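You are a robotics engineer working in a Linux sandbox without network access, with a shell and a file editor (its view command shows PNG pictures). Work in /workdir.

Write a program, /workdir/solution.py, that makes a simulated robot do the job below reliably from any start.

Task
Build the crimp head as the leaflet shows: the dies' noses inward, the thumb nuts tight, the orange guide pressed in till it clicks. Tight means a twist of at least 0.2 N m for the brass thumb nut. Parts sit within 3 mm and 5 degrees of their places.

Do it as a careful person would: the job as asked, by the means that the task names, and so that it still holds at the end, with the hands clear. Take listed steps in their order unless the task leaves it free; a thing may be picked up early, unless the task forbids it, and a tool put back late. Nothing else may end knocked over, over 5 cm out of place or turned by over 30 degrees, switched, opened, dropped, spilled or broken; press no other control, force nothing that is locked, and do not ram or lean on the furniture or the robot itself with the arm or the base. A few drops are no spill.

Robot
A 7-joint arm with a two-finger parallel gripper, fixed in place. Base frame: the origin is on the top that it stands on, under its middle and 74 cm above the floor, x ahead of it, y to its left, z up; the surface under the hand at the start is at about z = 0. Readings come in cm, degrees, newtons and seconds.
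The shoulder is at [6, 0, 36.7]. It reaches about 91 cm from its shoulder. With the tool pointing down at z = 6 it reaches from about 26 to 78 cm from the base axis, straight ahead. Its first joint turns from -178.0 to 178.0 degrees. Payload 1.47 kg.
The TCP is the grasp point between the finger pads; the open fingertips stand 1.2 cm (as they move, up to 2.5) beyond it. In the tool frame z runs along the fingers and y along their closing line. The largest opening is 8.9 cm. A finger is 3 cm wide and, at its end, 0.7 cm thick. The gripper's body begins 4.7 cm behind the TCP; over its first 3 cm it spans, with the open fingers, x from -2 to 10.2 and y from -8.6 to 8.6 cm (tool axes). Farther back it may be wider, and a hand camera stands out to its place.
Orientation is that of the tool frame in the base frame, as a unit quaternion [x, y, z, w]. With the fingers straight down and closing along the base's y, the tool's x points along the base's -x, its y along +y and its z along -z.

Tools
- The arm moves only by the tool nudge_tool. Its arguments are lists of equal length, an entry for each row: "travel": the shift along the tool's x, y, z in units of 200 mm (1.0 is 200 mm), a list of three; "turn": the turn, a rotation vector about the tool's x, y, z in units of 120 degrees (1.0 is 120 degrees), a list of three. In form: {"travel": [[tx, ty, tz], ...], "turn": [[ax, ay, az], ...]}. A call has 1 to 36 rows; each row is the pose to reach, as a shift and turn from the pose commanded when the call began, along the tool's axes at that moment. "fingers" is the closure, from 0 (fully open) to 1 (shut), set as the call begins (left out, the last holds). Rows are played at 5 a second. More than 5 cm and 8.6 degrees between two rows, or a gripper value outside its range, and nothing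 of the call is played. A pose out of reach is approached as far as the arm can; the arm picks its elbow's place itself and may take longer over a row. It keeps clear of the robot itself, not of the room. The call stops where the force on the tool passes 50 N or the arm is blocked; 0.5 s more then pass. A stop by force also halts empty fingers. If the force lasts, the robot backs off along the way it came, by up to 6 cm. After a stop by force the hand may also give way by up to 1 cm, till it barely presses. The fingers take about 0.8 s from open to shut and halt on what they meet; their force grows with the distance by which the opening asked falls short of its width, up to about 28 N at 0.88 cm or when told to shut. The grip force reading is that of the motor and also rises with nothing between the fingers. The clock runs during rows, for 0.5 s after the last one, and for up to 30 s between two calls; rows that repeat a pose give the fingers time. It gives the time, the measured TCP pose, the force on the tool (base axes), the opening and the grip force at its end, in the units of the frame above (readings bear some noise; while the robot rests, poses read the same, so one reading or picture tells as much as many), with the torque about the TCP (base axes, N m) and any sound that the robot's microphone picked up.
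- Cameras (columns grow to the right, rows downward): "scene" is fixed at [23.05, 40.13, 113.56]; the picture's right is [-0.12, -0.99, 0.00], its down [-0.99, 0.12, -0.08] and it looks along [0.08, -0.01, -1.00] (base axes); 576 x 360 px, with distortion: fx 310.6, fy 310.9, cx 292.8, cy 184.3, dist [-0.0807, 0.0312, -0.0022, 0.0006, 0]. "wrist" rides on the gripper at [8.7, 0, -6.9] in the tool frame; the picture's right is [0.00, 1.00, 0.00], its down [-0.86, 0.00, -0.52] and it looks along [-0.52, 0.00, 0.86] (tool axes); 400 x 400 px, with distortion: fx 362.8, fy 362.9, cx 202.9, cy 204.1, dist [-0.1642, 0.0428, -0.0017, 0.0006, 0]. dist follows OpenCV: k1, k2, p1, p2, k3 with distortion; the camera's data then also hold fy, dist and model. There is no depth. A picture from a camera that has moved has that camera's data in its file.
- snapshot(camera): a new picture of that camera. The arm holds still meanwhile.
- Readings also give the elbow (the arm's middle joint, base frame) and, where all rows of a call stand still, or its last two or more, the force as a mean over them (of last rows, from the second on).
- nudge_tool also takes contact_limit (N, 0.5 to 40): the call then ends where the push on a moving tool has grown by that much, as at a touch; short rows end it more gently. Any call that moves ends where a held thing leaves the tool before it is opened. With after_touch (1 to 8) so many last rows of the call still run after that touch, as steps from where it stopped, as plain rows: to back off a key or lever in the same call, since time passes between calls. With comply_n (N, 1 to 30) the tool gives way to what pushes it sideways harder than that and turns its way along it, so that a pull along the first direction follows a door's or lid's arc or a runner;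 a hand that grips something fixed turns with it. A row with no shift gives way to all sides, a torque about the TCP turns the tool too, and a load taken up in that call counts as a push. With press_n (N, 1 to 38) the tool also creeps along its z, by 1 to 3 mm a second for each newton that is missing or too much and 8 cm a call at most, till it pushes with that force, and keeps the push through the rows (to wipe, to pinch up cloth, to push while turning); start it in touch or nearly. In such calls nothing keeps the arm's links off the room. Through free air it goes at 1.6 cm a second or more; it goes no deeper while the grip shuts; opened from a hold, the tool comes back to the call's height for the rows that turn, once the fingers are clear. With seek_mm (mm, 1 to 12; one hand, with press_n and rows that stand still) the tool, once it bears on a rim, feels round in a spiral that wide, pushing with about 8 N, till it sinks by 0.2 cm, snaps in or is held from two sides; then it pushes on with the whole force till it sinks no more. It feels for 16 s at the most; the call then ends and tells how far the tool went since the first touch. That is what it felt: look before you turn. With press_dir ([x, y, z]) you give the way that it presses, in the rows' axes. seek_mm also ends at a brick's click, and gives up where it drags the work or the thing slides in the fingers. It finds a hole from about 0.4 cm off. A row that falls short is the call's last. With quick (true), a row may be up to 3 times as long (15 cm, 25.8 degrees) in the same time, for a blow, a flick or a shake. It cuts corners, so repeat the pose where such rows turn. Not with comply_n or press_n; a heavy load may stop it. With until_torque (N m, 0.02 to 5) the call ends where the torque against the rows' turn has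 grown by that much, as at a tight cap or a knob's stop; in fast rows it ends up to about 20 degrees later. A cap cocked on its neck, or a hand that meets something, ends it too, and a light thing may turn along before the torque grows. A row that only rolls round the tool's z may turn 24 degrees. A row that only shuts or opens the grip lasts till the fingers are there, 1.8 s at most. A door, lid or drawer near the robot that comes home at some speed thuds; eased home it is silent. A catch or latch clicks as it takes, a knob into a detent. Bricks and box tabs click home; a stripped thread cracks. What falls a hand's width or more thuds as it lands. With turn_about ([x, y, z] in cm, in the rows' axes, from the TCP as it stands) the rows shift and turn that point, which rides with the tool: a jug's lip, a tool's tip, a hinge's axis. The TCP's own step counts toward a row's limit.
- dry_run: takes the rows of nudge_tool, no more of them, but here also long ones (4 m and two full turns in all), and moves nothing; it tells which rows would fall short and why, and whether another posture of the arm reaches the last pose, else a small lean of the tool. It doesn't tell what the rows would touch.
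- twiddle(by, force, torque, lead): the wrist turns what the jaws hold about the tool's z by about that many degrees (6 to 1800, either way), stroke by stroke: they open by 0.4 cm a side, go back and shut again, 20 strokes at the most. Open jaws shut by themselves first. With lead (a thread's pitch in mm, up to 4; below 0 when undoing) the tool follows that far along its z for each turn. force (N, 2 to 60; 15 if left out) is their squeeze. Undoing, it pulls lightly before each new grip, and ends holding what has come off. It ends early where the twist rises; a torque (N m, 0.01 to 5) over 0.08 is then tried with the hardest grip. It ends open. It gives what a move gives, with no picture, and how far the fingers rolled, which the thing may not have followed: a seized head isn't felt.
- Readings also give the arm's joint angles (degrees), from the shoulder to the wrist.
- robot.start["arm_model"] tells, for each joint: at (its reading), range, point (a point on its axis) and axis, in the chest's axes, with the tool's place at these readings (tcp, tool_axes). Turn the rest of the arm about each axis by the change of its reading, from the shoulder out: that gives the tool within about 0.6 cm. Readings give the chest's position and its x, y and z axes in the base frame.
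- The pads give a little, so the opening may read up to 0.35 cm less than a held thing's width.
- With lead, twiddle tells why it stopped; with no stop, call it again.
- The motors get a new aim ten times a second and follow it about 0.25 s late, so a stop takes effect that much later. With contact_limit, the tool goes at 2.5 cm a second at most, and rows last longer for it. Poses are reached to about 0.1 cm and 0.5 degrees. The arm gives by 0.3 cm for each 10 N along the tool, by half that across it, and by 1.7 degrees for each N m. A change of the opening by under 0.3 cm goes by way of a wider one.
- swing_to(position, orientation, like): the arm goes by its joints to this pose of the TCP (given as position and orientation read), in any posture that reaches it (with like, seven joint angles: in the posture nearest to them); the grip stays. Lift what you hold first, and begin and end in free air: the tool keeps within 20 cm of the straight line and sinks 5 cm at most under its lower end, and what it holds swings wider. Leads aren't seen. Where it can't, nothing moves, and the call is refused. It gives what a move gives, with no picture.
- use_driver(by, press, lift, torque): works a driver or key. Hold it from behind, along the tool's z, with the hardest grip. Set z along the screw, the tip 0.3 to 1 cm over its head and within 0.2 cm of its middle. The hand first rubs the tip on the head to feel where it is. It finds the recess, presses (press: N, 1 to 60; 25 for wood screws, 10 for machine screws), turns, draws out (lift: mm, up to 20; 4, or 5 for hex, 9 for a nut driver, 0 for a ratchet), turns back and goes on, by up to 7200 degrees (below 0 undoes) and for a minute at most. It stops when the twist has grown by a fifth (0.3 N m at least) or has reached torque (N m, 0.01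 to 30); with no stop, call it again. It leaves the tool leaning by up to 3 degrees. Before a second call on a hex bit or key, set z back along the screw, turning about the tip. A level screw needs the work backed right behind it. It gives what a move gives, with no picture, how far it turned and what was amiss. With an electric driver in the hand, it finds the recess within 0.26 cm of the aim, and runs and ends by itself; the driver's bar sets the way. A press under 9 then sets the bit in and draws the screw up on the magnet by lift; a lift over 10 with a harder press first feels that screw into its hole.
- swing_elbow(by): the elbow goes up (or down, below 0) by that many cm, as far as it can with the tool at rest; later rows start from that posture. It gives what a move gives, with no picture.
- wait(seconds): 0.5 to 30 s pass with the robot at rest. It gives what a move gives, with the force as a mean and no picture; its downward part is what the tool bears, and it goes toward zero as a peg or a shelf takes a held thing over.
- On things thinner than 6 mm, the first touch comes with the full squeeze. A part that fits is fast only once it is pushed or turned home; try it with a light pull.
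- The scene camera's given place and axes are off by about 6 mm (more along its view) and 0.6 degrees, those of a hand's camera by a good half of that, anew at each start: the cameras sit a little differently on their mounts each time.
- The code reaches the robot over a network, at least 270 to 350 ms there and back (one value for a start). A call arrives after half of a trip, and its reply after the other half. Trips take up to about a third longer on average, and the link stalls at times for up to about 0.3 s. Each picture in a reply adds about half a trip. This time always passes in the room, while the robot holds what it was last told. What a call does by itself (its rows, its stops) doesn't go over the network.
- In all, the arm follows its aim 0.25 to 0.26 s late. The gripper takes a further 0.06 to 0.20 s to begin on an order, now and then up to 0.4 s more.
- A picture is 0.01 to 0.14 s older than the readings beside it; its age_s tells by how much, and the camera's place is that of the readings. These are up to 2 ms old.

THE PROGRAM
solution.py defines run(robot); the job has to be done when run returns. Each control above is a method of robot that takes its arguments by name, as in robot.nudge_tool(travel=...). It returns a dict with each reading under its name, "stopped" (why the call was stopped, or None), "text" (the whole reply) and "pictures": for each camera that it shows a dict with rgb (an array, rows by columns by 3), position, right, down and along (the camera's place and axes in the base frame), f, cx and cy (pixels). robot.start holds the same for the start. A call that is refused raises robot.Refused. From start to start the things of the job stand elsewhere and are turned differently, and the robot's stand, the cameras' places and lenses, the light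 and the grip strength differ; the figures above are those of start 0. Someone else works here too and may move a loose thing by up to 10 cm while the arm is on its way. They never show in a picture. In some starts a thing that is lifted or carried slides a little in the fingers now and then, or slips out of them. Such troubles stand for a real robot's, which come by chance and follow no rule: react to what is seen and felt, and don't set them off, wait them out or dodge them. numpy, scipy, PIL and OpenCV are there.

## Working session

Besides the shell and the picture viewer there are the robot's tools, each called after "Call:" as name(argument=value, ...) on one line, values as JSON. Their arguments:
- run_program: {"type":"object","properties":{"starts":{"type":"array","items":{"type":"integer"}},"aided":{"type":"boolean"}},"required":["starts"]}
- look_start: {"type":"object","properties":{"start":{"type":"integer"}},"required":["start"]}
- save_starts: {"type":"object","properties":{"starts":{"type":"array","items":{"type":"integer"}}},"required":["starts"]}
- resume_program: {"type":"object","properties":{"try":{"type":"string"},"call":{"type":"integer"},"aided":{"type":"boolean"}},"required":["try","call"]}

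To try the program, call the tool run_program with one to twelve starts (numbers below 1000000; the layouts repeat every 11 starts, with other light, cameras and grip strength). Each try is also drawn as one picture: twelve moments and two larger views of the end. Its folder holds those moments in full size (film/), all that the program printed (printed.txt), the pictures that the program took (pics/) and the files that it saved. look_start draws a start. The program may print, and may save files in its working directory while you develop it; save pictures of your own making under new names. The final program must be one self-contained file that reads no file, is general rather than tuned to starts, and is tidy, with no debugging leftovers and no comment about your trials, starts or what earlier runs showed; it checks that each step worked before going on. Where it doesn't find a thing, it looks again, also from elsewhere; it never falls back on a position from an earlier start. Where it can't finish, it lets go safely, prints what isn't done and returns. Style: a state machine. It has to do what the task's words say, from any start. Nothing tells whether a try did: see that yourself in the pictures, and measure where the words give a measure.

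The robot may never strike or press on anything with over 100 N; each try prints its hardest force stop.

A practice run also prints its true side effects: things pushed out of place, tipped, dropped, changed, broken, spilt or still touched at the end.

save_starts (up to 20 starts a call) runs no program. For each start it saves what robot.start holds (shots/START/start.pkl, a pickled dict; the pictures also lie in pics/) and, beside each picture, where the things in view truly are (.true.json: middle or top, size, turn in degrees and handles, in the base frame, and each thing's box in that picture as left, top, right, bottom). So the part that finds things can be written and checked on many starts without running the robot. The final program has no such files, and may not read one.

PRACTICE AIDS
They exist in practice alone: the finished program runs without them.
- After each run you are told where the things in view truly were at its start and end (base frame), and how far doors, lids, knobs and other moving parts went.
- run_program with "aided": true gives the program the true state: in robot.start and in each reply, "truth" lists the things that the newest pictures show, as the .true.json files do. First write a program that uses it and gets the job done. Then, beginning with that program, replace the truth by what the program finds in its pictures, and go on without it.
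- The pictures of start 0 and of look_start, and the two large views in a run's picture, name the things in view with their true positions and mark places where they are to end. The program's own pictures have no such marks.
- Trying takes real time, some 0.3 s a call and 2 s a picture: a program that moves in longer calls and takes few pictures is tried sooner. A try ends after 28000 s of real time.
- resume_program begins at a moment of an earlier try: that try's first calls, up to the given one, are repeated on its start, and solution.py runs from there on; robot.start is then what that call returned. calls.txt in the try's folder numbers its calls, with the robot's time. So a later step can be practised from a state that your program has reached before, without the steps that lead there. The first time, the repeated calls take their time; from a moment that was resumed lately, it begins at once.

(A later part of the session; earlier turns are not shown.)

```bash
cd /workdir; cat src/d_arm.py src/e_bench.py
```

```text
# ---------------------------------------------------------------------------------- the arm

class Kinematics:
    """The arm's model, to choose postures with the elbow up and away from the walls."""

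    def __init__(self, start):
        model, chest = start['arm_model'], np.array(start['chest position'])
        self.axes = np.array(model['axis']) / np.linalg.norm(model['axis'], axis=1)[:, None]
        self.points = np.array(model['point']) + chest
        self.rest = np.array(model['at'])
        self.tool = frame(np.array(model['tcp']) + chest, np.array(model['tool_axes']).T)

    def forward(self, joints):
        pose, points, axes = np.eye(4), [], []
        for axis, point, angle in zip(self.axes, self.points, joints - self.rest):
            axes.append(pose[:3, :3] @ axis)
            points.append(carry(pose, point))
            step = turn(axis, angle)
            step[:3, 3] = point - step[:3, :3] @ point
            pose = pose @ step
        return pose @ self.tool, np.array(points), np.array(axes)

    def posture(self, goal):
        """Joint angles for this tool pose in an easy posture, or None."""
        azimuth = bearing(goal[:3, 3] - ARM_AXIS)
        for roll in (0, 45, -45):
            joints = np.array([azimuth, 15, 0, 130, roll, 35, wrist_roll(goal)])
            for step in range(45):
                pose, points, axes = self.forward(joints)
                error = np.r_[goal[:3, 3] - pose[:3, 3], 20 * np.radians(rotation_vector(goal @ inverse(pose)))]
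                if np.linalg.norm(error) < 0.02:
                    break
                slopes = np.vstack([np.cross(axes, pose[:3, 3] - points).T, 20 * axes.T])
                stiffness = np.array([0.05, 0.05, 2.0, 1e4 if joints[3] >= 179 and step > 8 else 0.05, 0.1, 0.05, 0.05])
                pull = np.radians(joints) * [0, 0, 1.0 if step < 10 else 0, 0, 0, 0, 0]
                change = np.degrees(np.linalg.solve(slopes.T @ slopes + np.diag(stiffness), slopes.T @ error - pull))
                joints += change * min(1, 20 / max(abs(change).max(), 1e-9))
                joints[3] = np.clip(joints[3], 36, 179)
            else:
                if joints[3] < 90:
                    return None
                continue
            if joints[1] > -30 and joints[5] > -85 and (abs(joints[[2, 4, 6]]) < (30, 100, 163)).all():
                return joints
        return None


def wrist_roll(pose):
    """About the last joint's angle at this tool pose: 0 with the camera facing away from the robot."""
    return wrap(bearing(pose[:3, 3] - ARM_AXIS) - heading(pose) - 180)


def aimed_at(target, distance, yaw, pitch):
    """The tool pose at which the wrist camera sees the target from that far, pitch degrees below the level."""
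    attitude = pointing_down(yaw, 58.9 - pitch)
    camera = attitude @ CAMERA_MOUNT
    return shift(target - distance * camera[:3, 2] - camera[:3, 3]) @ attitude


def reach_of(point):
    return np.linalg.norm((point - ARM_AXIS)[..., :2], axis=-1)


def wrist_reach(tool):
    return reach_of(backed(tool, 23)[:3, 3])


def line(start, goal, step, last_joint=0):
    """Poses on the way to the goal: straight, but clear of the robot, and turning as the last joint allows."""
    swing = wrap(bearing(goal[:3, 3] - ARM_AXIS) - bearing(start[:3, 3] - ARM_AXIS))
    spin = swing + last_joint + wrap(wrist_roll(start) - last_joint) - wrist_roll(goal)
    if abs(wrap(spin)) < 12:
        spin = wrap(spin)
    rest = rotation_vector(inverse(turn(Z, spin) @ start) @ goal)
    way = goal[:3, 3] - start[:3, 3]
    count = int(np.ceil(max(np.linalg.norm(way) / step, (abs(spin) + np.linalg.norm(rest)) / 7.5, 1)))
    attitude, nearest = frame(np.zeros(3), start[:3, :3]), min(reach_of(start[:3, 3]), reach_of(goal[:3, 3]))
    poses = []
    for share in np.arange(1, count + 1) / count:
        point = start[:3, 3] + share * way
        point += max(0, nearest - reach_of(point)) * spoke(bearing(point - ARM_AXIS))
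        poses.append(shift(point) @ turn(Z, share * spin) @ attitude @ twist(np.r_[0, 0, 0, share * rest]))
    return poses


class Blocked(Exception):
    """The tool did not get where it was sent."""


class Dropped(Exception):
    """The held part has left the fingers."""


class Arm:
    """Moves the tool in the base frame and keeps the newest readings."""
    OVERHEAD = 28

    def __init__(self, robot):
        self.robot = robot
        self.kinematics = Kinematics(robot.start)
        self.reading = robot.start
        self.bias = np.zeros(3)
        self.mount_error = np.eye(4)
        self.grey = (0, 0)
        self.holding = False
        self.sounds = ''

    @property
    def pose(self):
        return frame(np.array(self.reading['position']) - self.bias,
                     Rotation.from_quat(self.reading['orientation']).as_matrix())

    @property
    def width(self):
        return self.reading['width']

    def has_heard(self, sound):
        """Whether that sound has come since the fingers last shut."""
        return sound in self.sounds

    def look(self):
        data = self.robot.snapshot(camera='wrist')['pictures']['wrist']
        return Picture(data, self.width, self.mount_error, self.grey)

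    def call(self, control, **arguments):
        """Tells whether the call ran to its end."""
        try:
            self.reading = control(**arguments)
        except self.robot.Refused as refusal:
            raise Blocked(refusal)
        self.sounds += str(self.reading.get('heard', ''))
        if self.holding and (self.width < 0.6 or 'left the tool' in (self.reading['stopped'] or '')):
            self.holding = False
            raise Dropped
        return not self.reading['stopped']

    def play(self, poses, **options):
        """Plays these poses as rows. Tells whether nothing stopped the tool."""
        for first in range(0, len(poses), 36):
            steps = [inverse(self.pose) @ pose for pose in poses[first:first + 36]]
            if not self.call(self.robot.nudge_tool, travel=[(step[:3, 3] / 20).tolist() for step in steps],
                             turn=[(rotation_vector(step) / 120).tolist() for step in steps], **options):
                return False
        return True

    def way_through(self, goals, step):
        poses = line(self.pose, goals[0], step, self.reading['joint angles'][6])
        return poses + [pose for start, goal in zip(goals, goals[1:]) for pose in line(start, goal, step)]

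    def is_at(self, goal, distance, angle):
        return np.linalg.norm(self.pose[:3, 3] - goal[:3, 3]) < distance and angle_between(self.pose, goal) < angle

    def move(self, *goals, step=3.5):
        """Goes through the goals in free air."""
        self.lift_elbow()
        if not self.play(self.way_through(goals, step)):
            raise Blocked(self.reading['stopped'])
        if not self.is_at(goals[-1], 0.7, 3):
            if not self.play(self.way_through(goals[-1:], step)) or not self.is_at(goals[-1], 1.5, 6):
                raise Blocked('the tool fell short')

    def lift_elbow(self):
        """Brings back an elbow that has wandered to the side, where it could meet a wall."""
        if abs(self.reading['joint angles'][2]) > 25:
            self.call(self.robot.swing_elbow, by=25)

    def follow_route(self, poses):
        """Goes through the poses; in short legs if the tool's lean changes much, since the elbow wanders then."""
        legs = 1 + int(np.ptp([lean_of(pose) for pose in poses]) // 20)
        for leg in np.array_split(poses, legs):
            self.move(*leg)
        self.lift_elbow()

    def settle(self, goal, tolerance):
        """Corrects what the readings show is missing to the goal."""
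        for _ in range(4):
            if not self.is_at(goal, tolerance, 8 * tolerance):
                self.move(goal, goal)

    def feel_to(self, *goals, limit=4.0, step=0.5):
        """Goes through the goals until the tool touches something. Tells whether it arrived untouched."""
        return self.play(self.way_through(goals, step), contact_limit=limit)

    def press(self, force, rows=12, **options):
        """Pushes straight down with this force."""
        self.play([self.pose] * rows, press_n=force, press_dir=(-self.pose[2, :3]).tolist(), **options)

    def swing(self, goal):
        """Goes by the joints to the goal, in the easy posture."""
        joints = self.kinematics.posture(goal)
        if joints is None or not self.call(self.robot.swing_to, position=(goal[:3, 3] + self.bias).tolist(),
                                           orientation=Rotation.from_matrix(goal[:3, :3]).as_quat().tolist(),
                                           like=joints.tolist()):
            raise Blocked('no way by the joints')

    def overhead(self, pose, height=OVERHEAD):
        """The pose raised to that height, and brought toward the middle of the arm's reach as far as that needs."""
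        high = raised(pose, max(0, height - pose[2, 3]))
        inward = np.sign(45 - wrist_reach(pose)) * spoke(bearing(pose[:3, 3] - ARM_AXIS))
        options = (shift(distance * inward) @ high for distance in range(0, 25, 3))
        return next((option for option in options if self.kinematics.posture(option) is not None), high)

    def rise(self, height=OVERHEAD):
        if self.pose[2, 3] < height - 1:
            self.move(self.overhead(self.pose, height))

    def travel(self, goal, careful=False, height=OVERHEAD):
        """Goes up, over and down to the goal; if careful, it feels its way down."""
        self.rise(height)
        self.swing(self.overhead(goal, height))
        if careful and not self.feel_to(goal, limit=6, step=1):
            raise Blocked('something is in the way')
        if not self.is_at(goal, 0.7, 3):
            self.move(goal)

    def open_to(self, width):
        self.holding = False
        if abs(self.width - width) > 0.25:
            self.play([self.pose], fingers=float(np.clip(1 - width / OPEN, 0, 1)))

    def close_on(self, width):
        """Shuts the fingers. Tells whether they hold a thing of that width."""
        self.play([self.pose], fingers=1.0)
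        self.sounds = ''
        self.holding = abs(self.width - width) < 0.3
        return self.holding


# ---------------------------------------------------------------------------------- the bench

class Bench:
    """A map of where the bench is bare, and of where something tall may stand on it or beside it."""
    REACH, STEP, LOW_THINGS = 105, 0.5, 1.3

    def __init__(self, pictures, housing, bodies):
        self.level = housing[2, 3]
        self.ground = level_grid(ARM_AXIS, self.REACH, self.STEP, self.level)
        green, showy = np.zeros(self.ground.shape[:2]), np.full(self.ground.shape[:2], np.nan)
        for picture in pictures:
            colours, unseen = picture.colours, np.where(picture.fingers, np.nan, 0)
            covered = np.any([picture.cover_of(solids, pose, grow=4) for solids, pose in bodies], axis=0)
            usual = np.average(picture.light, weights=colours['bench'] + 1e-6)
            striking = np.maximum(ramp(picture.light / usual, 0.75, 1.0), colours['blue'])
            green = np.fmax(green, picture.sample(np.maximum(colours['bench'], covered) + unseen, self.ground, np.nan))
            showy = np.fmin(showy, picture.sample(cv2.dilate(striking, disc(6)) + unseen, self.ground, np.nan))
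        patches, _ = ndimage.label(cv2.morphologyEx(np.uint8(green > 0.5), cv2.MORPH_OPEN, disc(2)))
        bare = patches == self.at(patches, housing[:3, 3])
        patches, _ = ndimage.label(~bare)
        areas = np.bincount(patches.ravel())[patches] * self.STEP ** 2
        bare |= areas < 4
        beyond = ~bare & (areas > 350)
        self.room = ndimage.distance_transform_edt(bare) * self.STEP
        self.spots = self.ground[::4, ::4][self.room[::4, ::4] > 2]
        self.cluttered = np.float32(~bare)
        self.hazard = cv2.GaussianBlur(np.float32(beyond * (0.08 + np.nan_to_num(showy, nan=0.5))), (0, 0), 3)
        self.elbow_room = ndimage.distance_transform_edt(self.hazard < 0.7) * self.STEP

    def at(self, layer, points):
        cells = np.rint((points[..., :2] - self.ground[0, 0, :2]) / self.STEP).astype(int).clip(0, len(layer) - 1)
        return layer[cells[..., 1], cells[..., 0]]

    def danger(self, tool):
        """How likely the hand is to meet something tall there, from 0 to 1."""
        points = carry(tool, hand(3.0)[1])
        hazards = np.r_[self.at(self.hazard, points[points[:, 2] < Arm.OVERHEAD]), 0]
        return (hazards.max() + 2 * hazards.mean()) / 3
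```

```bash
cd /workdir; cat src/f_plan.py
```

```text
@dataclass(eq=False)
class Seat:
    """A part's place in the head. rim is how far above its home a part on its way down first touches."""
    kind: Kind
    pose: np.ndarray
    rim: float
    filled: bool = False


class World:
    """The housing with its seats in the leaflet's order, and the loose parts as they were last seen."""

    def __init__(self, housing):
        self.housing, self.level = housing, housing[2, 3]
        self.loose = []
        pocket, deck = DECK - POCKET_FLOOR, SHOULDER + COVER_TOP
        self.seats = [Seat(BUSH, housing @ shift(0, 0, POCKET_FLOOR), pocket),
                      *(Seat(DIE, housing @ turn(Z, angle) @ shift(2.95, 0, POCKET_FLOOR), pocket)
                        for angle in SLOT_ANGLES),
                      Seat(COVER, housing @ turn(Z, 60) @ shift(0, 0, SHOULDER), STUD_TOP - SHOULDER),
                      *(Seat(NUT, housing @ shift(stud + deck * Z), STUD_TOP - deck) for stud in STUDS),
                      Seat(GUIDE, housing @ shift(0, 0, SHOULDER + BOSS_TOP - SPIGOT), SPIGOT)]

    @property
    def open_seats(self):
        """The empty seats of the step that is next."""
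        empty = [seat for seat in self.seats if not seat.filled]
        return [seat for seat in empty if seat.kind is empty[0].kind]

    def head(self, but=None):
        return [(HOUSING, self.housing)] + [(seat.kind.solids, seat.pose) for seat in self.seats
                                            if seat.filled and seat is not but]

    def bodies(self, but=None):
        return self.head() + [(STAND, np.eye(4))] + [part.body for part in self.loose if part is not but]

    def free_room(self, points):
        """The level distance from each point to the nearest body."""
        return np.min([solid.distance(carry(inverse(place), points) * [1, 1, 0] + solid.low * Z)
                       for solids, place in [(HOUSING[:1], self.housing), (STAND, np.eye(4))] for solid in solids]
                      + [np.linalg.norm((points - part.middle)[:, :2], axis=1) - 0.8 * part.kind.radius
                         for part in self.loose], axis=0)

    def update(self, pictures, centre, reach, any_rest=True):
        """Replaces what is known of the parts near the centre by what the pictures show."""
        centre = np.r_[centre[:2], self.level]
        found = read_bench(pictures, centre, reach, self.head(), any_rest)

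        def outdated(part):
            views = [picture for picture in pictures if support(picture, part, self.head())[1] > 0.9]
            return (any(part.near(other.middle, 1.7) for other in found)
                    or part.near(centre, reach) and views and settle_on_level(views, part, self.head())[1] < 0.45)
        self.loose = found + [part for part in self.loose if not outdated(part)]


# ---------------------------------------------------------------------------------- planning

LIFT, HOVER = 4.2, 3.5
LEANS, STEEP = range(-60, 36, 5), -40


@dataclass(eq=False)
class Pick:
    """A way to take a part: to its seat, or to a better place on the bench, where the tool then has end_lean."""
    part: Part
    yaw: float
    lean: float
    tips: np.ndarray
    width: float
    end_lean: float
    cost: float = 0.0
    spare: float = 1.4
    seat: Seat = None

    @cached_property
    def tool(self):
        return backed(shift(self.tips) @ pointing_down(self.yaw, self.lean), fingertip(self.width))

    @property
    def grip(self):
        """The part's pose in the tool frame."""
        return inverse(self.tool) @ self.part.pose

    @property
    def opening(self):
        return self.width + self.spare

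    @property
    def hover(self):
        return hover_over(self.tool)


def hover_over(tool):
    """The tool drawn back, with its fingers clear of whatever may stand on the bench."""
    return raised(backed(tool, HOVER), HOVER * (1 + tool[2, 2]) + HALF_FINGER * abs(tool[2, 0]))


def pinches(part):
    """The tool's yaws at which the pads can lie on the part, each with the width and the points to hold it by."""
    kind, (along, across, up) = part.kind, part.pose[:3, :3].T
    waists = np.outer(kind.waists, Z)
    if kind is DIE:
        ways = [(across, kind.width, [*waists, (0.5, 0, 1.8), (-0.7, 0, 2.5)]), (along, 3.6, [(-0.6, 0, 2.7)]),
                (up, 3.4, [(0, 0, 1.7), (0.6, 0, 1.7), (-0.6, 0, 1.7)])]
    elif abs(up[2]) < 0.98:
        ways = [(np.cross(up, Z), kind.width, waists)]
    else:
        ways = [(spoke(bearing(part.middle - ARM_AXIS) + angle), kind.width, waists) for angle in range(0, 180, 15)]
    return [(bearing(closing) + side, width, carry(part.pose, points))
            for closing, width, points in ways if abs(closing[2]) < 0.2 for side in (-90, 90)]


def seat_picks(part):
    """The picks with which the part can go straight to its seat."""
    kind = part.kind
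    return [Pick(part, yaw, lean, carry(part.pose, kind.hold) + HALF_FINGER * abs(np.sin(np.radians(lean))) * Z,
                 width, lean, abs(lean) / 15)
            for yaw, width, _ in pinches(part) if part.upright and width == kind.width
            for lean in (range(-25, 26, 5) if kind is COVER else [0])]


def bench_picks(part):
    """The picks that bring the part within easy reach and, where it lies, turn it toward upright."""
    kind, turning = part.kind, 5 * round(min(tilt(part.pose), 90) / 5)
    picks = []
    for (yaw, width, waists), change in product(pinches(part) if kind is not COVER else [], {0, -turning, turning}):
        after = kind.resting(pointing_down(yaw, change) @ inverse(pointing_down(yaw)) @ part.pose, np.zeros(3))
        if tilt(after) > tilt(part.pose) - abs(change) + 8:
            continue
        before, later = waists[:, 2] - kind.foot(part.pose), carry(after @ inverse(part.pose), waists)[:, 2]
        for lean, skim, fall in product(LEANS, (0.15, 0.8), (0.25, 0.7, 1.1) if tilt(after) > 15 else [0.25]):
            if lean > STEEP and lean + change in LEANS:
                index, aside, depth, bite = pad_place([before - skim, later + fall], [lean, lean + change])
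                tips = waists[index] + carry(pointing_down(yaw, lean), (-aside, 0, depth))
                cost = 1.5 + 5 * (0.8 - bite) + abs(lean) / 40 + tilt(after) / 10 + (width != kind.width) / 2 + skim + 2 * fall
                picks += [Pick(part, yaw, lean, tips, width, lean + change, cost)] * (bite > 0.15)
    return picks


def pad_place(heights, leans):
    """Which of some points of a part can lie best on the pads, at these heights and leans, with the fingers off the bench.

    Gives its index, its offset across the pad, its depth behind the tip, and its distance from the pad's nearest edge.
    """
    asides = np.arange(-1.2, 1.3, 0.1)
    depths = np.min([(height[:, None] - HALF_FINGER * abs(np.sin(lean)) + asides * np.sin(lean)) / np.cos(lean)
                     for height, lean in zip(heights, np.radians(leans))], axis=0).clip(None, 0.8)
    bites = np.minimum(depths, HALF_FINGER - abs(asides))
    merits = bites - 0.01 * abs(asides) - 0.1 * (np.arange(len(bites)) > 0)[:, None]
    index, column = np.unravel_index(merits.argmax(), merits.shape)
    return index, asides[column], depths[index, column], float(bites[index, column])


class Planner:
    """Chooses tool poses and ways that are in reach and keep clear of things."""

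    def __init__(self, kinematics, world, bench):
        self.kinematics, self.world, self.bench = kinematics, world, bench
        self.failed = []

    def reaches(self, *tools):
        """Whether the arm has an easy posture for each of the poses, with its wrist clear of things."""
        for tool in tools:
            joints = self.kinematics.posture(tool)
            if joints is None:
                return False
            wrist = self.kinematics.forward(joints)[1][5]
            around = circle(8, wrist - 4 * Z, 2)[0]
            if wrist[2] < 16 and (wrist[2] < self.world.level + 7.4 or self.bench.at(self.bench.hazard, around).max() > 0.2
                                  or clearance([], around, np.eye(4), self.world.head()) < 1
                                  or gap(shift(wrist), self.world.housing) < 8):
                return False
        return True

    def awkwardness(self, tool):
        sideways = tool[:3, 2] @ spoke(bearing(tool[:3, 3] - ARM_AXIS) + 90)
        roll, danger = abs(wrist_roll(tool)), self.bench.danger(tool)
        return (9 * danger + 30 * ramp(danger, 0.28, 0.6) + (roll / 180) ** 2 + 9 * ramp(roll, 155, 180)
                + 4 * sideways ** 2 + ramp(wrist_reach(tool), 28, 12) ** 2)

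    def strain(self, tool, opening, bodies):
        """The cost of having the hand there; infinite if it would touch."""
        shapes, points = hand(round(opening, 1))
        room = clearance(shapes, points, tool, bodies)
        points = carry(tool, points)
        low = points[points[:, 2] < self.world.level + Bench.LOW_THINGS]
        if room < 0.15 or points[:, 2].min() < self.world.level - 0.25:
            return np.inf
        return (self.awkwardness(tool) + 4 * max(0, 1 - room) ** 2
                + 25 * self.bench.at(self.bench.cluttered, low).sum() / (len(low) + 10))

    def hidden(self, part, tool):
        """The share of the part that the head hides from the wrist camera at this tool pose."""
        points, eye = carry(part.pose, part.kind.corners), (tool @ CAMERA_MOUNT)[:3, 3]
        return np.any([solid.hides(carry(inverse(place), points), carry(inverse(place), eye), 0.2)
                       for solids, place in self.world.head() for solid in solids], axis=0).mean()

    def pick(self, parts, near=None):
        """The best pick of any of the parts, or None; with near, rather one like that tool pose."""
        best = None
        for source in (seat_picks, bench_picks):
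            picks = [pick for part in parts for pick in source(part)]
            picks += [replace(pick, spare=0.7, cost=pick.cost + 1) for pick in picks]
            for pick in picks:
                pick.cost += 8 * max(0, 0.68 - pick.part.match)
                pick.cost += sum(4 for tool in self.failed if gap(tool, pick.tool) < 3 and angle_between(tool, pick.tool) < 25)
                pick.cost += 0 if near is None else min(angle_between(near, pick.tool) / 20, 1)
            for pick in sorted(picks, key=lambda pick: pick.cost):
                bound = best.cost if best else np.inf
                if pick.cost < bound:
                    pick.cost += self.strain(pick.tool, pick.opening, self.world.bodies(but=pick.part))
                    pick.cost += 3 * (self.hidden(pick.part, pick.tool) + self.hidden(pick.part, pick.hover))
                if pick.cost < bound and self.reaches(pick.tool, pick.hover, raised(pick.tool, LIFT + 0.5)):
                    if source is seat_picks:
                        pick.seat = self.seat_for(pick.grip)
                    if source is bench_picks or pick.seat:
                        best = pick
        return best

    def seat_for(self, grip):
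        """The open seat that the part in this grip should go to: first those that only one grip can fill."""
        outward = spoke(bearing(self.world.housing[:3, 3] - ARM_AXIS))
        homes = [(seat, self.home(seat, grip)) for seat in self.world.open_seats]
        homes = [(self.awkwardness(home) - abs(seat.pose[:3, 0] @ outward), seat) for seat, home in homes if home is not None]
        return min(homes, key=lambda option: option[0])[1] if homes else None

    def home(self, seat, grip):
        """The tool's pose when the part in this grip is home in the seat, or None."""
        homes = [seat.pose @ turn(Z, angle) @ inverse(grip) for angle in range(0, 360, seat.kind.symmetry or 15)]
        if seat.kind is NUT:
            homes = [min(homes, key=lambda home: abs(wrist_roll(home) + 90))]
        return next((home for home in sorted(homes, key=self.awkwardness)
                     if abs(wrist_roll(home)) < 155 and self.reaches(home)), None)

    def onward(self, kind, pose):
        """The tool's poses, in the part's frame, of which one is needed to take it on when it rests so."""
        if tilt(pose) > 15:
            picks = sorted(bench_picks(Part(kind, pose)), key=lambda pick: pick.cost)[:1]
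        else:
            picks = [pick for pick in seat_picks(Part(kind, np.eye(4))) if kind is DIE and self.seat_for(pick.grip)]
        return [inverse(pick.grip) for pick in picks]

    def landed(self, pick, grip, tool):
        """The tool at the height where the held part, or else a finger, meets the bench."""
        fingers = carry(tool, hand(pick.width)[1])
        return raised(tool, self.world.level - min(pick.part.kind.foot(tool @ grip), fingers[:, 2].min()))

    def parking(self, pick, grip, lean, origin):
        """The tool's pose that sets the held part down on a free spot not far from its origin, or None."""
        kind, opening, spots, bodies = pick.part.kind, pick.opening, self.bench.spots, self.world.bodies()
        free = np.minimum(self.world.free_room(spots), self.bench.at(self.bench.room, spots)) - kind.radius
        middle, slack = (57, 7) if lean < STEEP else (46, 17)
        costs = (4 * ramp(free, 4.5, 0) ** 2 + np.linalg.norm(spots - origin, axis=1) / 40
                 + np.maximum(0, abs(reach_of(spots) - middle) - slack) * (0.05 if kind is COVER else 1)
                 + 2 * sum((np.linalg.norm(spots[:, :2] - tool[:2, 3], axis=1) < 4 for tool in self.failed), 0))
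        onward = self.onward(kind, kind.resting(pointing_down(0, lean) @ grip, np.zeros(3)))
        best, least = None, np.inf
        for index in [index for index in np.argsort(costs) if free[index] > 0][:150]:
            for roll in (0, 20, -20, 50, -50, 80, -80, 105, -105):
                if costs[index] + (roll / 180) ** 2 < least:
                    pose = kind.resting(pointing_down(bearing(spots[index] - ARM_AXIS) + 180 - roll, lean) @ grip, spots[index])
                    tool = self.landed(pick, grip, pose @ inverse(grip))
                    cost = costs[index] + self.strain(tool, opening, bodies)
                    if cost < least:
                        cost += min(9, min((self.strain(pose @ way, opening, bodies) for way in onward), default=0))
                    if cost < least and self.reaches(tool, hover_over(tool)):
                        best, least = tool, cost
        return best

    def detour(self, kind, start, goal):
        """The spot by way of which a part is carried over bare bench as far as may be."""
        spots = self.bench.spots
        spots = np.vstack([spots[abs(reach_of(spots) - 46) < 20], (start + goal) / 2])
        costs = 0
        for end in (start, goal):
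            points = (end + np.linspace(0, 1, 16)[:, None, None] * (spots - end)).reshape(-1, 3)
            risks = (1 + 6 * ramp(self.bench.at(self.bench.room, points), 5, 0)
                     + 3 * ramp(self.world.free_room(points) - kind.radius, 2, -1)
                     + 6 * ramp(self.bench.at(self.bench.elbow_room, points), 13, 5)
                     + 6 * ramp(np.linalg.norm((points - self.world.housing[:3, 3])[:, :2], axis=1), 11, 8))
            costs += risks.reshape(16, -1).mean(0) * np.linalg.norm((spots - end)[:, :2], axis=1)
        return spots[costs.argmin()]

    def crossing(self, kind, first, last):
        """Tool poses from the first to the last by way of the detour, turning where the hand has room for it."""
        corners = np.array([first[:3, 3], self.detour(kind, first[:3, 3], last[:3, 3]), last[:3, 3]])[:, :2]
        marks = np.r_[0, np.cumsum(np.linalg.norm(np.diff(corners, axis=0), axis=1) + 1e-3)]
        straight = line(first, last, 2.0 * (gap(first, last) + 1e-3) / marks[2] if marks[2] > 3 else 2.0)

        def pose_at(share, timing):
            pose = straight[round(share ** timing * (len(straight) - 1))]
            point = np.array([*(np.interp(share * marks[2], marks, axis) for axis in corners.T), pose[2, 3]])
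            swing = turn(Z, bearing(point - ARM_AXIS) - bearing(pose[:3, 3] - ARM_AXIS))
            return frame(point, (swing @ pose)[:3, :3])
        ways = [[pose_at(share, timing) for share in np.linspace(0, 1, len(straight) + 1)[1:]] for timing in (1, 3, 1 / 3)]
        return min(ways, key=lambda way: round(sum(map(self.bench.danger, way))))

    def route(self, kind, grip, start, goal):
        """Tool poses that lift the held part, and carry it just over all things to above the goal."""
        shapes, points = hand(round(kind.width, 1))
        bodies = self.world.bodies()
        start, goal = (raised(tool, max(0, self.world.level + LIFT - kind.foot(tool @ grip))) for tool in (start, goal))
        first, last = (tool @ turn(Y, lean_of(tool)) if lean_of(tool) < STEEP else tool for tool in (start, goal))
        poses = line(start, first, 2.0) + self.crossing(kind, first, last) + line(last, goal, 2.0)

        def rise_needed(tool):
            return next((rise for rise in np.arange(0, 12, 0.75)
                         if clearance(kind.solids, kind.corners, raised(tool, rise) @ grip, bodies) > 0.7
                         and clearance(shapes, points, raised(tool, rise), bodies) > 0.7), 0)
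        heights = ndimage.maximum_filter1d([tool[2, 3] + rise_needed(tool) for tool in poses], 3)
        return [raised(tool, height - tool[2, 3]) for tool, height in zip(poses, heights)]

    def views(self, target, distance, count):
        """Tool poses from which the wrist camera sees the target from different sides."""
        outward = bearing(target - ARM_AXIS) + 180
        options = [aimed_at(target, distance, outward + roll, pitch)
                   for roll in range(-150, 151, 30) for pitch in (55, 70, 85, 100)]
        bodies, chosen = self.world.bodies(), []
        for view in sorted(options, key=lambda view: self.strain(view, OPEN, bodies) + 2 * (1 + view[2, 2])):
            if (len(chosen) < count and all(abs(wrap(heading(view) - heading(other))) > 80 for other in chosen)
                    and self.strain(view, OPEN, bodies) < 6 and self.reaches(view)):
                chosen.append(view)
        return chosen
```

```bash
cd /workdir; cat src/g_job.py
```

```text
# ---------------------------------------------------------------------------------- the job

TWIST, TIGHT = 0.35, 0.22       # N m: what a nut is given, and what it must then be felt to bear
THREAD_PITCH = 1.0              # mm
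# Views of the housing: the tool's yaw against the outward direction, the distance and the pitch.
CLOSE_VIEWS = [(180, 21, 83), (90, 19, 59), (-80, 21, 48), (-150, 30, 66)]
# Views of the bench: the target's reach and its azimuth against the housing's, the distance and the pitch.
WIDE_VIEWS = [(24, -24, 48, 65), (46, -22, 45, 85), (68, -14, 44, 90), (68, 14, 44, 90), (46, 22, 45, 85),
              (24, 24, 48, 65), (38, 0, 46, 72)]
OTHER_VIEWS = [(25, -45, 46, 70), (42, -8, 42, 95), (58, -8, 42, 80), (76, 0, 42, 80), (58, 12, 42, 80),
               (42, 12, 42, 95), (48, 42, 42, 80), (30, 55, 44, 75), (30, 95, 44, 75), (20, 0, 48, 55)]


class State(Enum):
    FIND_HOUSING = auto()
    CALIBRATE = auto()
    SURVEY = auto()
    CHOOSE = auto()
    APPROACH = auto()
    GRASP = auto()
    BRING = auto()
    INSERT = auto()
    START_THREAD = auto()
    TIGHTEN = auto()
    CHECK_TWIST = auto()
    CLICK_IN = auto()
    VERIFY = auto()
    BACK_OUT = auto()
    SET_DOWN = auto()
    FEEL_SEAT = auto()
    LOOK_AGAIN = auto()
    SEARCH = auto()
    RECOVER = auto()
    INSPECT = auto()
    GIVE_UP = auto()
    DONE = auto()


class Job:
    """The state machine. Each state is the method of its name, which returns the next state."""
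    PATIENCE = 20           # how often a state may come round before one more part is in its seat

    def __init__(self, robot):
        self.robot, self.arm = robot, Arm(robot)
        self.housing = self.bench = self.world = self.planner = None
        self.pick = self.grip = self.home = self.place = None
        self.unsure = None      # the pick whose part may or may not be in its seat
        self.visits = Counter()

    def run(self):
        state = State.FIND_HOUSING
        while state is not State.DONE:
            self.visits[state] += 1
            if self.visits[state] > self.PATIENCE:
                state = State.GIVE_UP
            note('STATE', state.name)
            try:
                state = getattr(self, state.name.lower())()
            except (Blocked, Dropped) as trouble:
                note('TROUBLE', repr(trouble))
                state = State.RECOVER

    @property
    def kind(self):
        return self.pick.part.kind

    @property
    def outward(self):
        return bearing(self.housing[:3, 3] - ARM_AXIS)

    @property
    def shortfall(self):
        """How far the held part still is above its home."""
        return (self.arm.pose @ self.grip)[2, 3] - self.pick.seat.pose[2, 3]

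    # ---- getting to know the bench

    def find_housing(self):
        scene = Picture(self.robot.start['pictures']['scene'])
        housing, match = spot_housing(scene, (35, 10), 50, 0.3)
        guess = housing[:3, 3] - ARM_AXIS if match > 0.7 else 38 * spoke(bearing_of_bench(scene))
        self.arm.move(raised(self.arm.pose, max(0, 36 - self.arm.pose[2, 3])))
        for offset in (0, 30, -30, 60, -60):
            target = ARM_AXIS + carry(turn(Z, offset), guess)
            for picture in self.take([aimed_at(target, 46, bearing(guess) + offset + 180, 72)]):
                housing, match = spot_housing(picture, target, 25, 0.2)
                note('housing', match, housing[:3, 3])
                if match > 0.6:
                    self.housing, picture.grey = housing, white_balance([picture], housing)
                    self.bench = Bench([picture], housing, [(HOUSING, housing)])
                    return State.CALIBRATE
        return State.GIVE_UP

    def calibrate(self):
        deck, again = self.housing[:3, 3] + DECK * Z, 12 * (self.visits[State.CALIBRATE] - 1) % 36
        sides = [[aimed_at(deck, distance, self.outward + side * (yaw + again), pitch) for yaw, distance, pitch in CLOSE_VIEWS]
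                 for side in (1, -1)]
        note('sides', [np.round([self.bench.danger(view) for view in views], 2) for views in sides])
        pictures = self.take(min(sides, key=lambda views: sum(map(self.bench.danger, views))))
        if len(pictures) < 3:
            return State.CALIBRATE
        self.arm.bias += self.arm.pose[:3, 3] - pictures[-1].tool[:3, 3]
        housing, mount_error, share = calibrate(pictures, deck)
        note('CAL', housing[:3, 3], share, self.arm.bias)
        self.arm.rise()
        if share < 0.75:
            return State.FIND_HOUSING
        self.housing = orient_housing(pictures, housing)
        self.arm.mount_error, self.arm.grey = mount_error, white_balance(pictures, self.housing)
        self.world = World(self.housing)
        return State.SURVEY

    def survey(self):
        pictures = self.take_wide(WIDE_VIEWS)
        self.world.update(pictures, ARM_AXIS, 100, any_rest=False)
        self.bench = Bench(pictures, self.housing, self.world.head() + [part.body for part in self.world.loose])
        self.planner = Planner(self.arm.kinematics, self.world, self.bench)
        return State.CHOOSE

    def take(self, views):
        """Pictures from those of the views that are in reach."""
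        pictures = []
        for view in views:
            if self.arm.kinematics.posture(view) is not None:
                self.arm.swing(view)
                pictures.append(self.arm.look())
        return pictures

    def take_wide(self, views):
        self.arm.rise()
        self.arm.open_to(OPEN)
        return self.take([aimed_at(ARM_AXIS + reach * spoke(self.outward + aside), distance, self.outward + aside + 180, pitch)
                          for reach, aside, distance, pitch in views])

    def take_close(self, target, distance, count):
        """Pictures of the target from several sides."""
        pictures = []
        self.arm.rise()
        self.arm.open_to(OPEN)
        for view in self.planner.views(target, distance, count):
            self.go_to(view)
            pictures.append(self.arm.look())
        return pictures

    def go_to(self, tool, height=Arm.OVERHEAD):
        self.arm.travel(tool, self.bench.danger(tool) > 0.2, height)

    # ---- fetching a part

    def choose(self):
        seats = self.world.open_seats
        if not seats:
            return State.INSPECT
        parts = sorted((part for part in self.world.loose if part.kind is seats[0].kind), key=lambda part: -part.match)
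        if sum(part.match > 0.62 for part in parts) < len(seats):
            if self.unsure:
                return State.FEEL_SEAT
            if self.visits[State.SEARCH] < 2:
                return State.SEARCH
        self.pick = self.planner.pick(parts[:len(seats)]) or self.planner.pick(parts[len(seats):])
        return State.APPROACH if self.pick else State.SEARCH

    def approach(self):
        """Goes to just over the part, and plans anew from how it is seen to lie there."""
        pick, self.place, self.unsure = self.pick, self.pick.part.middle, None
        note('pick', pick)
        doubts = sum(gap(tool, pick.tool) < 3 for tool in self.planner.failed)
        self.planner.failed.append(pick.tool)
        self.go_to(pick.hover)
        self.arm.open_to(max(pick.opening, 5))
        self.world.loose.remove(pick.part)
        part = follow(self.arm.look(), pick.part, self.world.bodies())
        note('followed', part and part.middle)
        if part is None and doubts % 3 < 2:
            return State.LOOK_AGAIN
        self.planner.failed.pop()
        self.world.loose.append(part or pick.part)
        self.pick = self.planner.pick(self.world.loose[-1:], near=pick.tool)
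        if not self.pick:
            return State.LOOK_AGAIN
        return State.GRASP if self.arm.is_at(self.pick.hover, 2.5, 20) else State.APPROACH

    def grasp(self):
        pick, arm = self.pick, self.arm
        arm.open_to(pick.opening)
        if arm.feel_to(pick.hover, backed(pick.tool, HOVER), pick.tool):
            arm.settle(pick.tool, 0.08)
        if arm.is_at(pick.tool, 0.3, 3) and arm.close_on(pick.width) and (self.measure_grip() or not pick.seat):
            self.world.loose.remove(pick.part)
            return State.BRING if pick.seat else State.SET_DOWN
        note('missed', arm.width, (inverse(pick.tool) @ arm.pose)[:3, 3])
        self.planner.failed.append(pick.tool)
        self.world.loose.remove(pick.part)
        self.let_go(pick.opening)
        return State.LOOK_AGAIN

    def measure_grip(self):
        """Sees where the part, still on the bench, has come to lie between the pads. Tells whether it is there."""
        picture = self.arm.look()
        pose = picture.tool @ self.pick.grip
        pose = raised(pose, self.kind.foot(self.pick.part.pose) - self.kind.foot(pose))
        pose, share = refine([picture], self.kind, pose, [0.4, 0.1, 0, 0, 0, 5 * (self.kind is COVER)],
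                             reach=0.3, axes=turn(Z, heading(picture.tool)))
        self.grip = inverse(picture.tool) @ pose if share > 0.35 else self.pick.grip
        note('grip', share, self.grip[:3, 3] - self.pick.grip[:3, 3], self.arm.width)
        return share > 0.35

    def has_slid(self):
        """Looks at the held part; where it has moved between the pads, takes that as its grip."""
        picture = self.arm.look()
        expected = picture.tool @ self.grip
        _, stay = refine([picture], self.kind, expected, np.zeros(6))
        pose, share = refine([picture], self.kind, expected, [0.6, 0, 0.6, 0, 12, 0], reach=0.4, axes=picture.tool)
        note('slid', stay, share, (inverse(picture.tool) @ pose)[:3, 3] - self.grip[:3, 3], angle_between(pose, expected))
        if share < stay + 0.15 or stay > 0.33 and angle_between(pose, expected) < 7:
            return share < 0.3
        self.grip = inverse(picture.tool) @ pose
        return True

    def bring(self):
        seat = self.pick.seat
        self.home = self.planner.home(seat, self.grip)
        if self.home is None:
            return State.SET_DOWN
        self.arm.follow_route(self.planner.route(self.kind, self.grip, self.arm.pose, raised(self.home, seat.rim + 0.8)))
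        self.unsure = self.pick
        return State.SET_DOWN if self.visits[State.BRING] % 5 and self.has_slid() else State.INSERT

    def set_down(self):
        """Stands the held part on a free spot of the bench, to take it anew from there."""
        arm, pick, self.unsure = self.arm, self.pick, None
        swung = rotation_vector(self.grip @ inverse(pick.grip))[1]
        tools = (self.planner.parking(pick, self.grip, lean, arm.pose[:3, 3] * [1, 1, 0])
                 for lean in (np.clip(pick.end_lean + swung, LEANS[0], LEANS[-1]), pick.end_lean, pick.lean))
        tool = next((tool for tool in tools if tool is not None), None)
        if tool is None:
            return State.GIVE_UP
        note('park', tool[:3, 3], wrist_roll(tool), lean_of(tool))
        self.planner.failed.append(tool)
        arm.follow_route(self.planner.route(self.kind, self.grip, arm.pose, tool))
        self.has_slid()
        tool = self.planner.landed(pick, self.grip, tool)
        if arm.feel_to(raised(tool, 0.6)):
            arm.feel_to(raised(tool, -0.8), limit=3, step=0.15)
        pose = arm.pose @ self.grip
        note('down', self.kind.foot(pose) - self.world.level, tilt(pose), arm.reading['joint angles'])
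        if arm.pose[2, 3] > tool[2, 3] + 1.0 and self.visits[State.SET_DOWN] % 3:
            return State.SET_DOWN
        self.planner.failed.pop()
        self.place = carry(pose, self.kind.middle)
        self.let_go(pick.opening)
        if tilt(pose) > 12:
            return State.LOOK_AGAIN
        pose = self.kind.resting(turn(Z, heading(pose)), np.r_[self.place[:2], self.world.level])
        self.world.loose.append(Part(self.kind, pose, 1.0))
        return State.CHOOSE

    def let_go(self, opening):
        self.arm.open_to(opening)
        self.arm.move(backed(self.arm.pose, HOVER), hover_over(self.arm.pose), step=1.5)

    # ---- fitting it

    def insert(self):
        arm, seat = self.arm, self.pick.seat
        over = raised(self.home, seat.rim + 0.25)
        if arm.feel_to(over, step=0.4):
            arm.settle(over, 0.03)
        note('over', self.shortfall, (inverse(self.home) @ arm.pose)[:3, 3])
        if self.shortfall > seat.rim + 0.6:
            return State.BACK_OUT
        arm.press(5, comply_n=2)
        note('pressed', self.shortfall, (inverse(self.home) @ arm.pose)[:3, 3], angle_between(self.home, arm.pose))
        if self.shortfall > seat.rim - 0.2:
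            arm.press(8, seek_mm=2.5)
            note('sought', self.shortfall, (inverse(self.home) @ arm.pose)[:3, 3])
        if self.shortfall > seat.rim - 0.2:
            return State.BACK_OUT
        if self.kind is NUT:
            return State.START_THREAD
        if self.kind is GUIDE:
            return State.CLICK_IN
        if self.shortfall > 0.12:
            arm.press(9, comply_n=2)
            note('pressed more', self.shortfall, (inverse(self.home) @ arm.pose)[:3, 3])
        return State.VERIFY if self.shortfall < (0.7 if self.kind is COVER else 0.3) else State.BACK_OUT

    def back_out(self):
        if not self.arm.feel_to(raised(self.arm.pose, max(0.8, self.pick.seat.rim + 0.8 - self.shortfall)), limit=15):
            return State.START_THREAD if self.kind is NUT else State.INSERT
        return State.BRING if self.visits[State.BACK_OUT] % 2 else State.SET_DOWN

    def start_thread(self):
        """Gives the nut half a turn, and tries with a light pull whether it has caught."""
        arm = self.arm
        arm.play([arm.pose @ turn(Z, angle) for angle in range(15, 181, 15)], press_n=6, comply_n=2, until_torque=TWIST)
        note('turned', self.shortfall, (inverse(self.home) @ arm.pose)[:3, 3])
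        arm.play([raised(arm.pose, 0.5)] * 4)
        note('pulled', self.shortfall, arm.reading['wrist_force'], arm.reading.get('mean force'))
        return State.TIGHTEN if arm.reading['wrist_force'][2] < -2.5 else State.BACK_OUT

    def twist_nut(self, **how):
        """Turns the nut on its stud, from a wrist wound back. Tells why that stopped, if it did."""
        tips = carry(self.pick.seat.pose, 0.7 * Z)
        tool = backed(shift(tips) @ pointing_down(bearing(tips - ARM_AXIS) + 240), fingertip(NUT.width))
        self.arm.open_to(NUT.width + 1.2)
        self.arm.move(tool)
        self.arm.settle(tool, 0.1)
        self.arm.call(self.robot.twiddle, **how)
        note('twiddled', self.shortfall, self.arm.reading.get('fingers rolled'), self.arm.reading['stopped'])
        return self.arm.reading['stopped'] or ''

    def tighten(self):
        why = self.twist_nut(by=1800, lead=THREAD_PITCH, torque=TWIST)
        if 'nothing' in why:
            return State.RECOVER
        return State.CHECK_TWIST if 'torque asked for' in why or self.visits[State.TIGHTEN] > 4 else State.TIGHTEN

    def check_twist(self):
        return State.VERIFY if 'torque asked for' in self.twist_nut(by=90, torque=TIGHT) else State.TIGHTEN

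    def click_in(self):
        for force in (10, 15, 20):
            if self.arm.has_heard('snap'):
                break
            self.arm.press(force, rows=8)
            note('clicking', force, self.shortfall)
        return State.VERIFY if self.arm.has_heard('snap') else State.BACK_OUT

    def verify(self):
        arm, seat = self.arm, self.pick.seat
        arm.open_to(max(arm.width, self.kind.width + 0.45))
        arm.move(raised(arm.pose, HOVER), step=1.2)
        arm.open_to(6.5)
        self.place = seat.pose[:3, 3]
        seat.filled = (self.sits(seat, [arm.look()]) or self.sits(seat, self.take_close(self.place, 20, 2))
                       or self.visits[State.FEEL_SEAT] > 0)
        if not seat.filled:
            return State.FEEL_SEAT
        self.unsure = None
        self.visits.clear()
        self.planner.failed.clear()
        return State.CHOOSE

    def sits(self, seat, pictures):
        """Whether the pictures show the part home in its seat."""
        pose, share = refine(pictures, seat.kind, seat.pose, [0, 0, 0.5, 0, 0, 0], self.world.head(but=seat), reach=0.2)
        note('sits', seat.kind.name, share, pose[2, 3] - seat.pose[2, 3])
        return share > 0.35 and abs(pose[2, 3] - seat.pose[2, 3]) < 0.2

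    # ---- troubles

    def feel_seat(self):
        """Shuts the fingers where the last part should sit; if it is there, fits it anew."""
        arm, self.pick, self.unsure = self.arm, self.unsure, None
        self.place, opening, over = self.home[:3, 3], self.kind.width + 1, raised(self.home, 2)
        self.go_to(raised(self.home, HOVER + 1))
        arm.open_to(opening)
        for stop in (over, self.home):
            if arm.feel_to(stop):
                arm.settle(stop, 0.05)
        note('felt', (inverse(self.home) @ arm.pose)[:3, 3])
        if not (arm.is_at(self.home, 0.5, 3) and arm.close_on(self.kind.width)):
            self.let_go(opening)
            return State.LOOK_AGAIN
        self.unsure = self.pick
        if self.kind is NUT:
            return State.START_THREAD
        arm.press(20 if self.kind is GUIDE else 9, comply_n=2)
        return State.VERIFY

    def look_again(self):
        """Looks from several sides round the place where a part was missed or lost."""
        target = np.r_[self.place[:2], self.world.level]
        self.world.update(self.take_close(target, 32, 3), target, 16)
        return State.CHOOSE

    def search(self):
        if self.visits[State.SEARCH] > 4:
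            return State.GIVE_UP
        self.world.update(self.take_wide(WIDE_VIEWS if self.visits[State.SEARCH] % 2 else OTHER_VIEWS), ARM_AXIS, 100)
        return State.CHOOSE

    def recover(self):
        """After a drop or an unforeseen stop: gets the hand clear, then looks at what has happened."""
        arm = self.arm
        self.place = carry(arm.pose, fingertip(arm.width) * Z)
        if not arm.feel_to(raised(arm.pose, 3), limit=15) and self.unsure:
            self.let_go(self.kind.width + 0.7)
        if self.planner is None:
            return State.FIND_HOUSING
        return State.SET_DOWN if arm.holding else State.LOOK_AGAIN

    # ---- the end

    def inspect(self):
        pictures = self.take_close(self.housing[:3, 3] + STUD_TOP * Z, 22, 2)
        self.arm.rise()
        for seat in self.world.seats:
            if seat.kind in (COVER, NUT, GUIDE) and not self.sits(seat, pictures):
                print(f'The {seat.kind.name} does not look right in its seat.')
        print('The crimp head is built.')
        return State.DONE

    def give_up(self):
        try:
            if self.arm.holding:
                self.set_down()
            if self.arm.holding:
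                self.arm.feel_to(self.planner.landed(self.pick, self.grip, self.arm.pose), step=0.25)
                self.let_go(self.pick.opening)
            self.arm.rise()
        except (Blocked, Dropped):
            print('The hand could not be taken clear.')
        missing = Counter(seat.kind.name for seat in self.world.seats if not seat.filled) if self.world else {}
        print('Not done:', ', '.join(f'{count} x {name}' for name, count in missing.items()) or 'the housing was not found')
        return State.DONE


def run(robot):
    Job(robot).run()
```

```bash
cd /workdir; cat dev/trace.py dev/spill.py dev/blind.py dev/t12.py dev/state.py dev/show.py; ls runs | tr '\n' ' '
```

```text
# ---- development harness
import pickle, time, traceback
np.set_printoptions(precision=2, suppress=True, linewidth=200)
_T = {'n': 0, 't': 0, 'f': None, 'job': None}


def note(*a):
    def fmt(x):
        if isinstance(x, Pick):
            return '<%s m%.2f at %s tilt%.0f roll%.0f lean%d>%d w%.1f c%.1f %s>' % (x.part.kind.name, x.part.match, x.part.middle, tilt(x.part.pose), wrist_roll(x.tool), x.lean, x.end_lean, x.width, x.cost, 'seat%d' % _T['job'].world.seats.index(x.seat) if x.seat else 'bench')
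        return '%.2f' % x if isinstance(x, (float, np.floating)) else str(x)
    print('%4d %6.1f' % (_T['n'], _T['t']), *map(fmt, a), file=_T['f'], flush=True)


class Recorder:
    def __init__(s, robot):
        s._r = robot; s.start = robot.start; s.Refused = robot.Refused; s._f = open('log.pkl', 'wb'); pickle.dump(('start', {}, robot.start), s._f)
        _T['f'] = open('notes.txt', 'w')

    def __getattr__(s, name):
        def call(**k):
            _T['n'] += 1
            try:
                r = getattr(s._r, name)(**k)
            except s._r.Refused as e:
                note('   REFUSED', name, e); pickle.dump((name, k, {'refused': str(e)}), s._f); raise
            pickle.dump((name, k, r), s._f); s._f.flush(); _T['t'] = r.get('time', _T['t'])
            odd = [l.split(';')[0] for l in r['text'].split('\n') if not l.startswith(('time', 'position', 'orientation', 'wrist_force', 'torque:', 'width', 'finger_force', 'joint', 'elbow', 'chest', 'taken', 'hardest', 'stops so far', 'every row', 'mean force', 'fingers rolled', 'strokes'))]
            if odd:
                note('   ', name, r.get('position'), r.get('width'), r.get('wrist_force'), ' | '.join(odd).replace('the force on the tool changed by as much as was asked', 'touch'))
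            j = r.get('joint angles')
            if j and (abs(j[2]) > 45 or abs(j[4]) > 100 or abs(j[6]) > 176): note('    posture', name, j)
            return r
        return call


_update = World.update


def _logged_update(self, pictures, centre, reach, any_rest=True):
    t = time.process_time(); old = list(self.loose)
    _update(self, pictures, centre, reach, any_rest)
    note('  seen (%.1fs)' % (time.process_time() - t), *['%s%s t%.0f m%.2f;' % (p.kind.name, np.round(p.middle[:2], 1), tilt(p.pose), p.match) for p in self.loose if p not in old], 'gone', [p.kind.name for p in old if p not in self.loose])


World.update = _logged_update


def run(robot):
    job = _T['job'] = Job(Recorder(robot))
    try:
        job.run()
    except Exception:
        note(traceback.format_exc()); print(traceback.format_exc()[-600:])
    if job.world:
        pickle.dump((job.housing, job.arm.mount_error, job.arm.bias, job.arm.grey), open('cal.pkl', 'wb'))
    print('calls', _T['n'], 'time', _T['t'])


# ---- development harness: lets parts go on the way, to practise picking them up
import random
SPILL = dict(p=0.3, near=13, far=99)
_bring = Job.bring


def _spilling(self):
    if not hasattr(self, 'rng'):
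        self.rng = random.Random(int(abs(self.housing[0, 3]) * 1e4)); self.spilt = set()
    seat = self.pick.seat
    key = (self.kind.name, sum(s.filled for s in self.world.seats))
    if key not in self.spilt and self.kind is not COVER:
        self.spilt.add(key)
        if self.rng.random() < SPILL['p']:
            home = self.planner.home(seat, self.grip)
            route = self.planner.route(self.kind, self.grip, self.arm.pose, raised(home, seat.rim + 0.8))
            ok = [i for i, t in enumerate(route[:-2]) if SPILL['near'] < gap(t, self.housing) < SPILL['far']]
            if ok:
                i = self.rng.choice(ok)
                note('SPILL', self.kind.name, i, len(route), route[i][:3, 3], gap(route[i], self.housing))
                self.arm.move(*route[:i + 1])
                self.arm.holding = False
                self.arm.play([self.arm.pose] + self.arm.way_through(route[i + 1:i + 3], 3.5), fingers=1 - (self.kind.width + 1.5) / OPEN)
                raise Dropped
    return _bring(self)


Job.bring = _spilling


# ---- development harness: makes the seat check fail now and then
_sits = Job.sits


def _blind(self, seat, pictures):
    ok = _sits(self, seat, pictures)
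    if (self.world.seats.index(seat) + int(self.robot.start['joint angles'][0] * 10)) % 6 == 0 and not self.visits[State.FEEL_SEAT] and self.world.open_seats:
        note('BLIND'); return False
    return ok


Job.sits = _blind
from state import *
import glob,re
np.set_printoptions(precision=2,suppress=True,linewidth=200)
ims=[]
def flipped(p): return Part(p.kind,p.kind.resting(p.pose@ON_HEAD,np.r_[p.middle[:2],p.kind.foot(p.pose)]))
for d in sorted(glob.glob('/workdir/runs/01[67]_*')):
    run=d.split('/')[-1]
    try: L,h,P=pics(run)
    except FileNotFoundError: continue
    o=[]
    for l in open(d+'/notes.txt'):
        if 'followed [' not in l: continue
        c=int(l.split()[0]);m=np.array(l.split('[')[1].split(']')[0].split(),float)
        T=[t for t in L[c][2]['truth'] if kind_of(t) in (NUT,GUIDE) and np.linalg.norm(np.array(t['centre'][:2])-m[:2])<1.2]
        if not T or 10<T[0]['tilt']<170: continue
        k=kind_of(T[0]);a=Part(k,k.resting(UPRIGHT,np.r_[m[:2],h[2,3]]));b=flipped(a)
        A,sa=settle_on_level([P[c]],a,[(HOUSING,h)],.5);B,sb=settle_on_level([P[c]],b,[(HOUSING,h)],.5)
        o.append('%s%s %.2f/%.2f'%(k.name[0],'!' if T[0]['tilt']>90 else '',sa,sb))
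        if T[0]['tilt']>90 or sb>sa-.12: ims+=[label(overlay(P[c],k,A.pose,size=200),run[-3:],c,T[0]['tilt']),overlay(P[c],k,B.pose,size=200)]
    if o: print(run[-3:],*o[:9],sep='  ')
mont(ims[:14],7,'/workdir/view/a.png')
from logs import *
from sol import *
np.set_printoptions(precision=1,suppress=True,linewidth=200)
NAMES={'bush':BUSH,'die':DIE,'cover':COVER,'nut':NUT,'guide':GUIDE}
def kind_of(t): return next((v for k,v in NAMES.items() if k in t['name']),None) if 'size' in t and t['size'][0]<13 and 'drawer' not in t['name'] else None
def setup(run):
    L,h,P=pics(run);W=World(h)
    ks=[k for k in P if k>12][:7];seen={}
    for k in ks:
        for t in L[k][2]['truth']:
            if kind_of(t): seen[tuple(np.round(t['centre']))]=t
    W.loose=[Part(kind_of(t),kind_of(t).resting(turn(Z,t['yaw']),np.r_[t['centre'][:2],h[2,3]]),.8) for t in seen.values()]
    B=Bench([P[k] for k in ks],h,W.head()+[q.body for q in W.loose])
    return L,P,W,Planner(Kinematics(L[0][2]),W,B)
def tool_of(r): return frame(r['position'],Rotation.from_quat(r['orientation']).as_matrix())
def leaflet_gap(L):
    t=next((t for n,k,r in L for t in r.get('truth',[]) if t['name']=='leaflet'),None)
    if t is None: return None
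    F=shift(*t['centre'][:2],0)@turn(Z,t['yaw'])@turn(Z,90)@turn(X,90)
    tent=Prism([(-9.65,0),(9.65,0),(0,26.5)],-21,21);out=[];cur=tool_of(L[0][2]);w=8.9
    for i,(n,k,r) in enumerate(L):
        if 'position' not in r: continue
        ps=[tool_of(r)]
        if n=='nudge_tool' and not r['stopped']: ps+=[cur@twist(np.r_[np.array(a)*20,np.array(b)*120]) for a,b in zip(k['travel'],k['turn'])][::2]
        out.append((round(min(tent.distance(carry(inverse(F)@p,hand(round(r['width']))[1])).min() for p in ps),1),i));cur=ps[0]
    return sorted(out)[:3]
import sys
from logs import *
run=sys.argv[1];L=load('/workdir/runs/'+run);ims=[]
for c in map(int,sys.argv[2:]):
    while 'wrist' not in L[c][2].get('pictures',{}): c+=1
    ims.append(label(255*(np.float32(L[c][2]['pictures']['wrist']['rgb'])/255)**.8,c))
mont(ims,4,'/workdir/view/a.png',.75)
002_start1 003_start10 004_start0 007_start11 007_start12 007_start13 007_start15 007_start16 007_start17 007_start18 007_start20 007_start21 007_start41 007_start47 008_start11 009_start22 010_start22 011_start22 012_start11 012_start22 013_start22 014_start100 014_start101 014_start102 014_start103 014_start104 014_start105 014_start106 014_start107 014_start108 014_start109 014_start11 015_start110 015_start111 015_start112 015_start113 016_start114 016_start115 016_start116 016_start117 016_start118 016_start119 016_start120 016_start121 016_start122 016_start123 016_start124 017_start125 017_start126 017_start127 017_start128 017_start129 017_start130 017_start131 017_start132 018_start132 
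```

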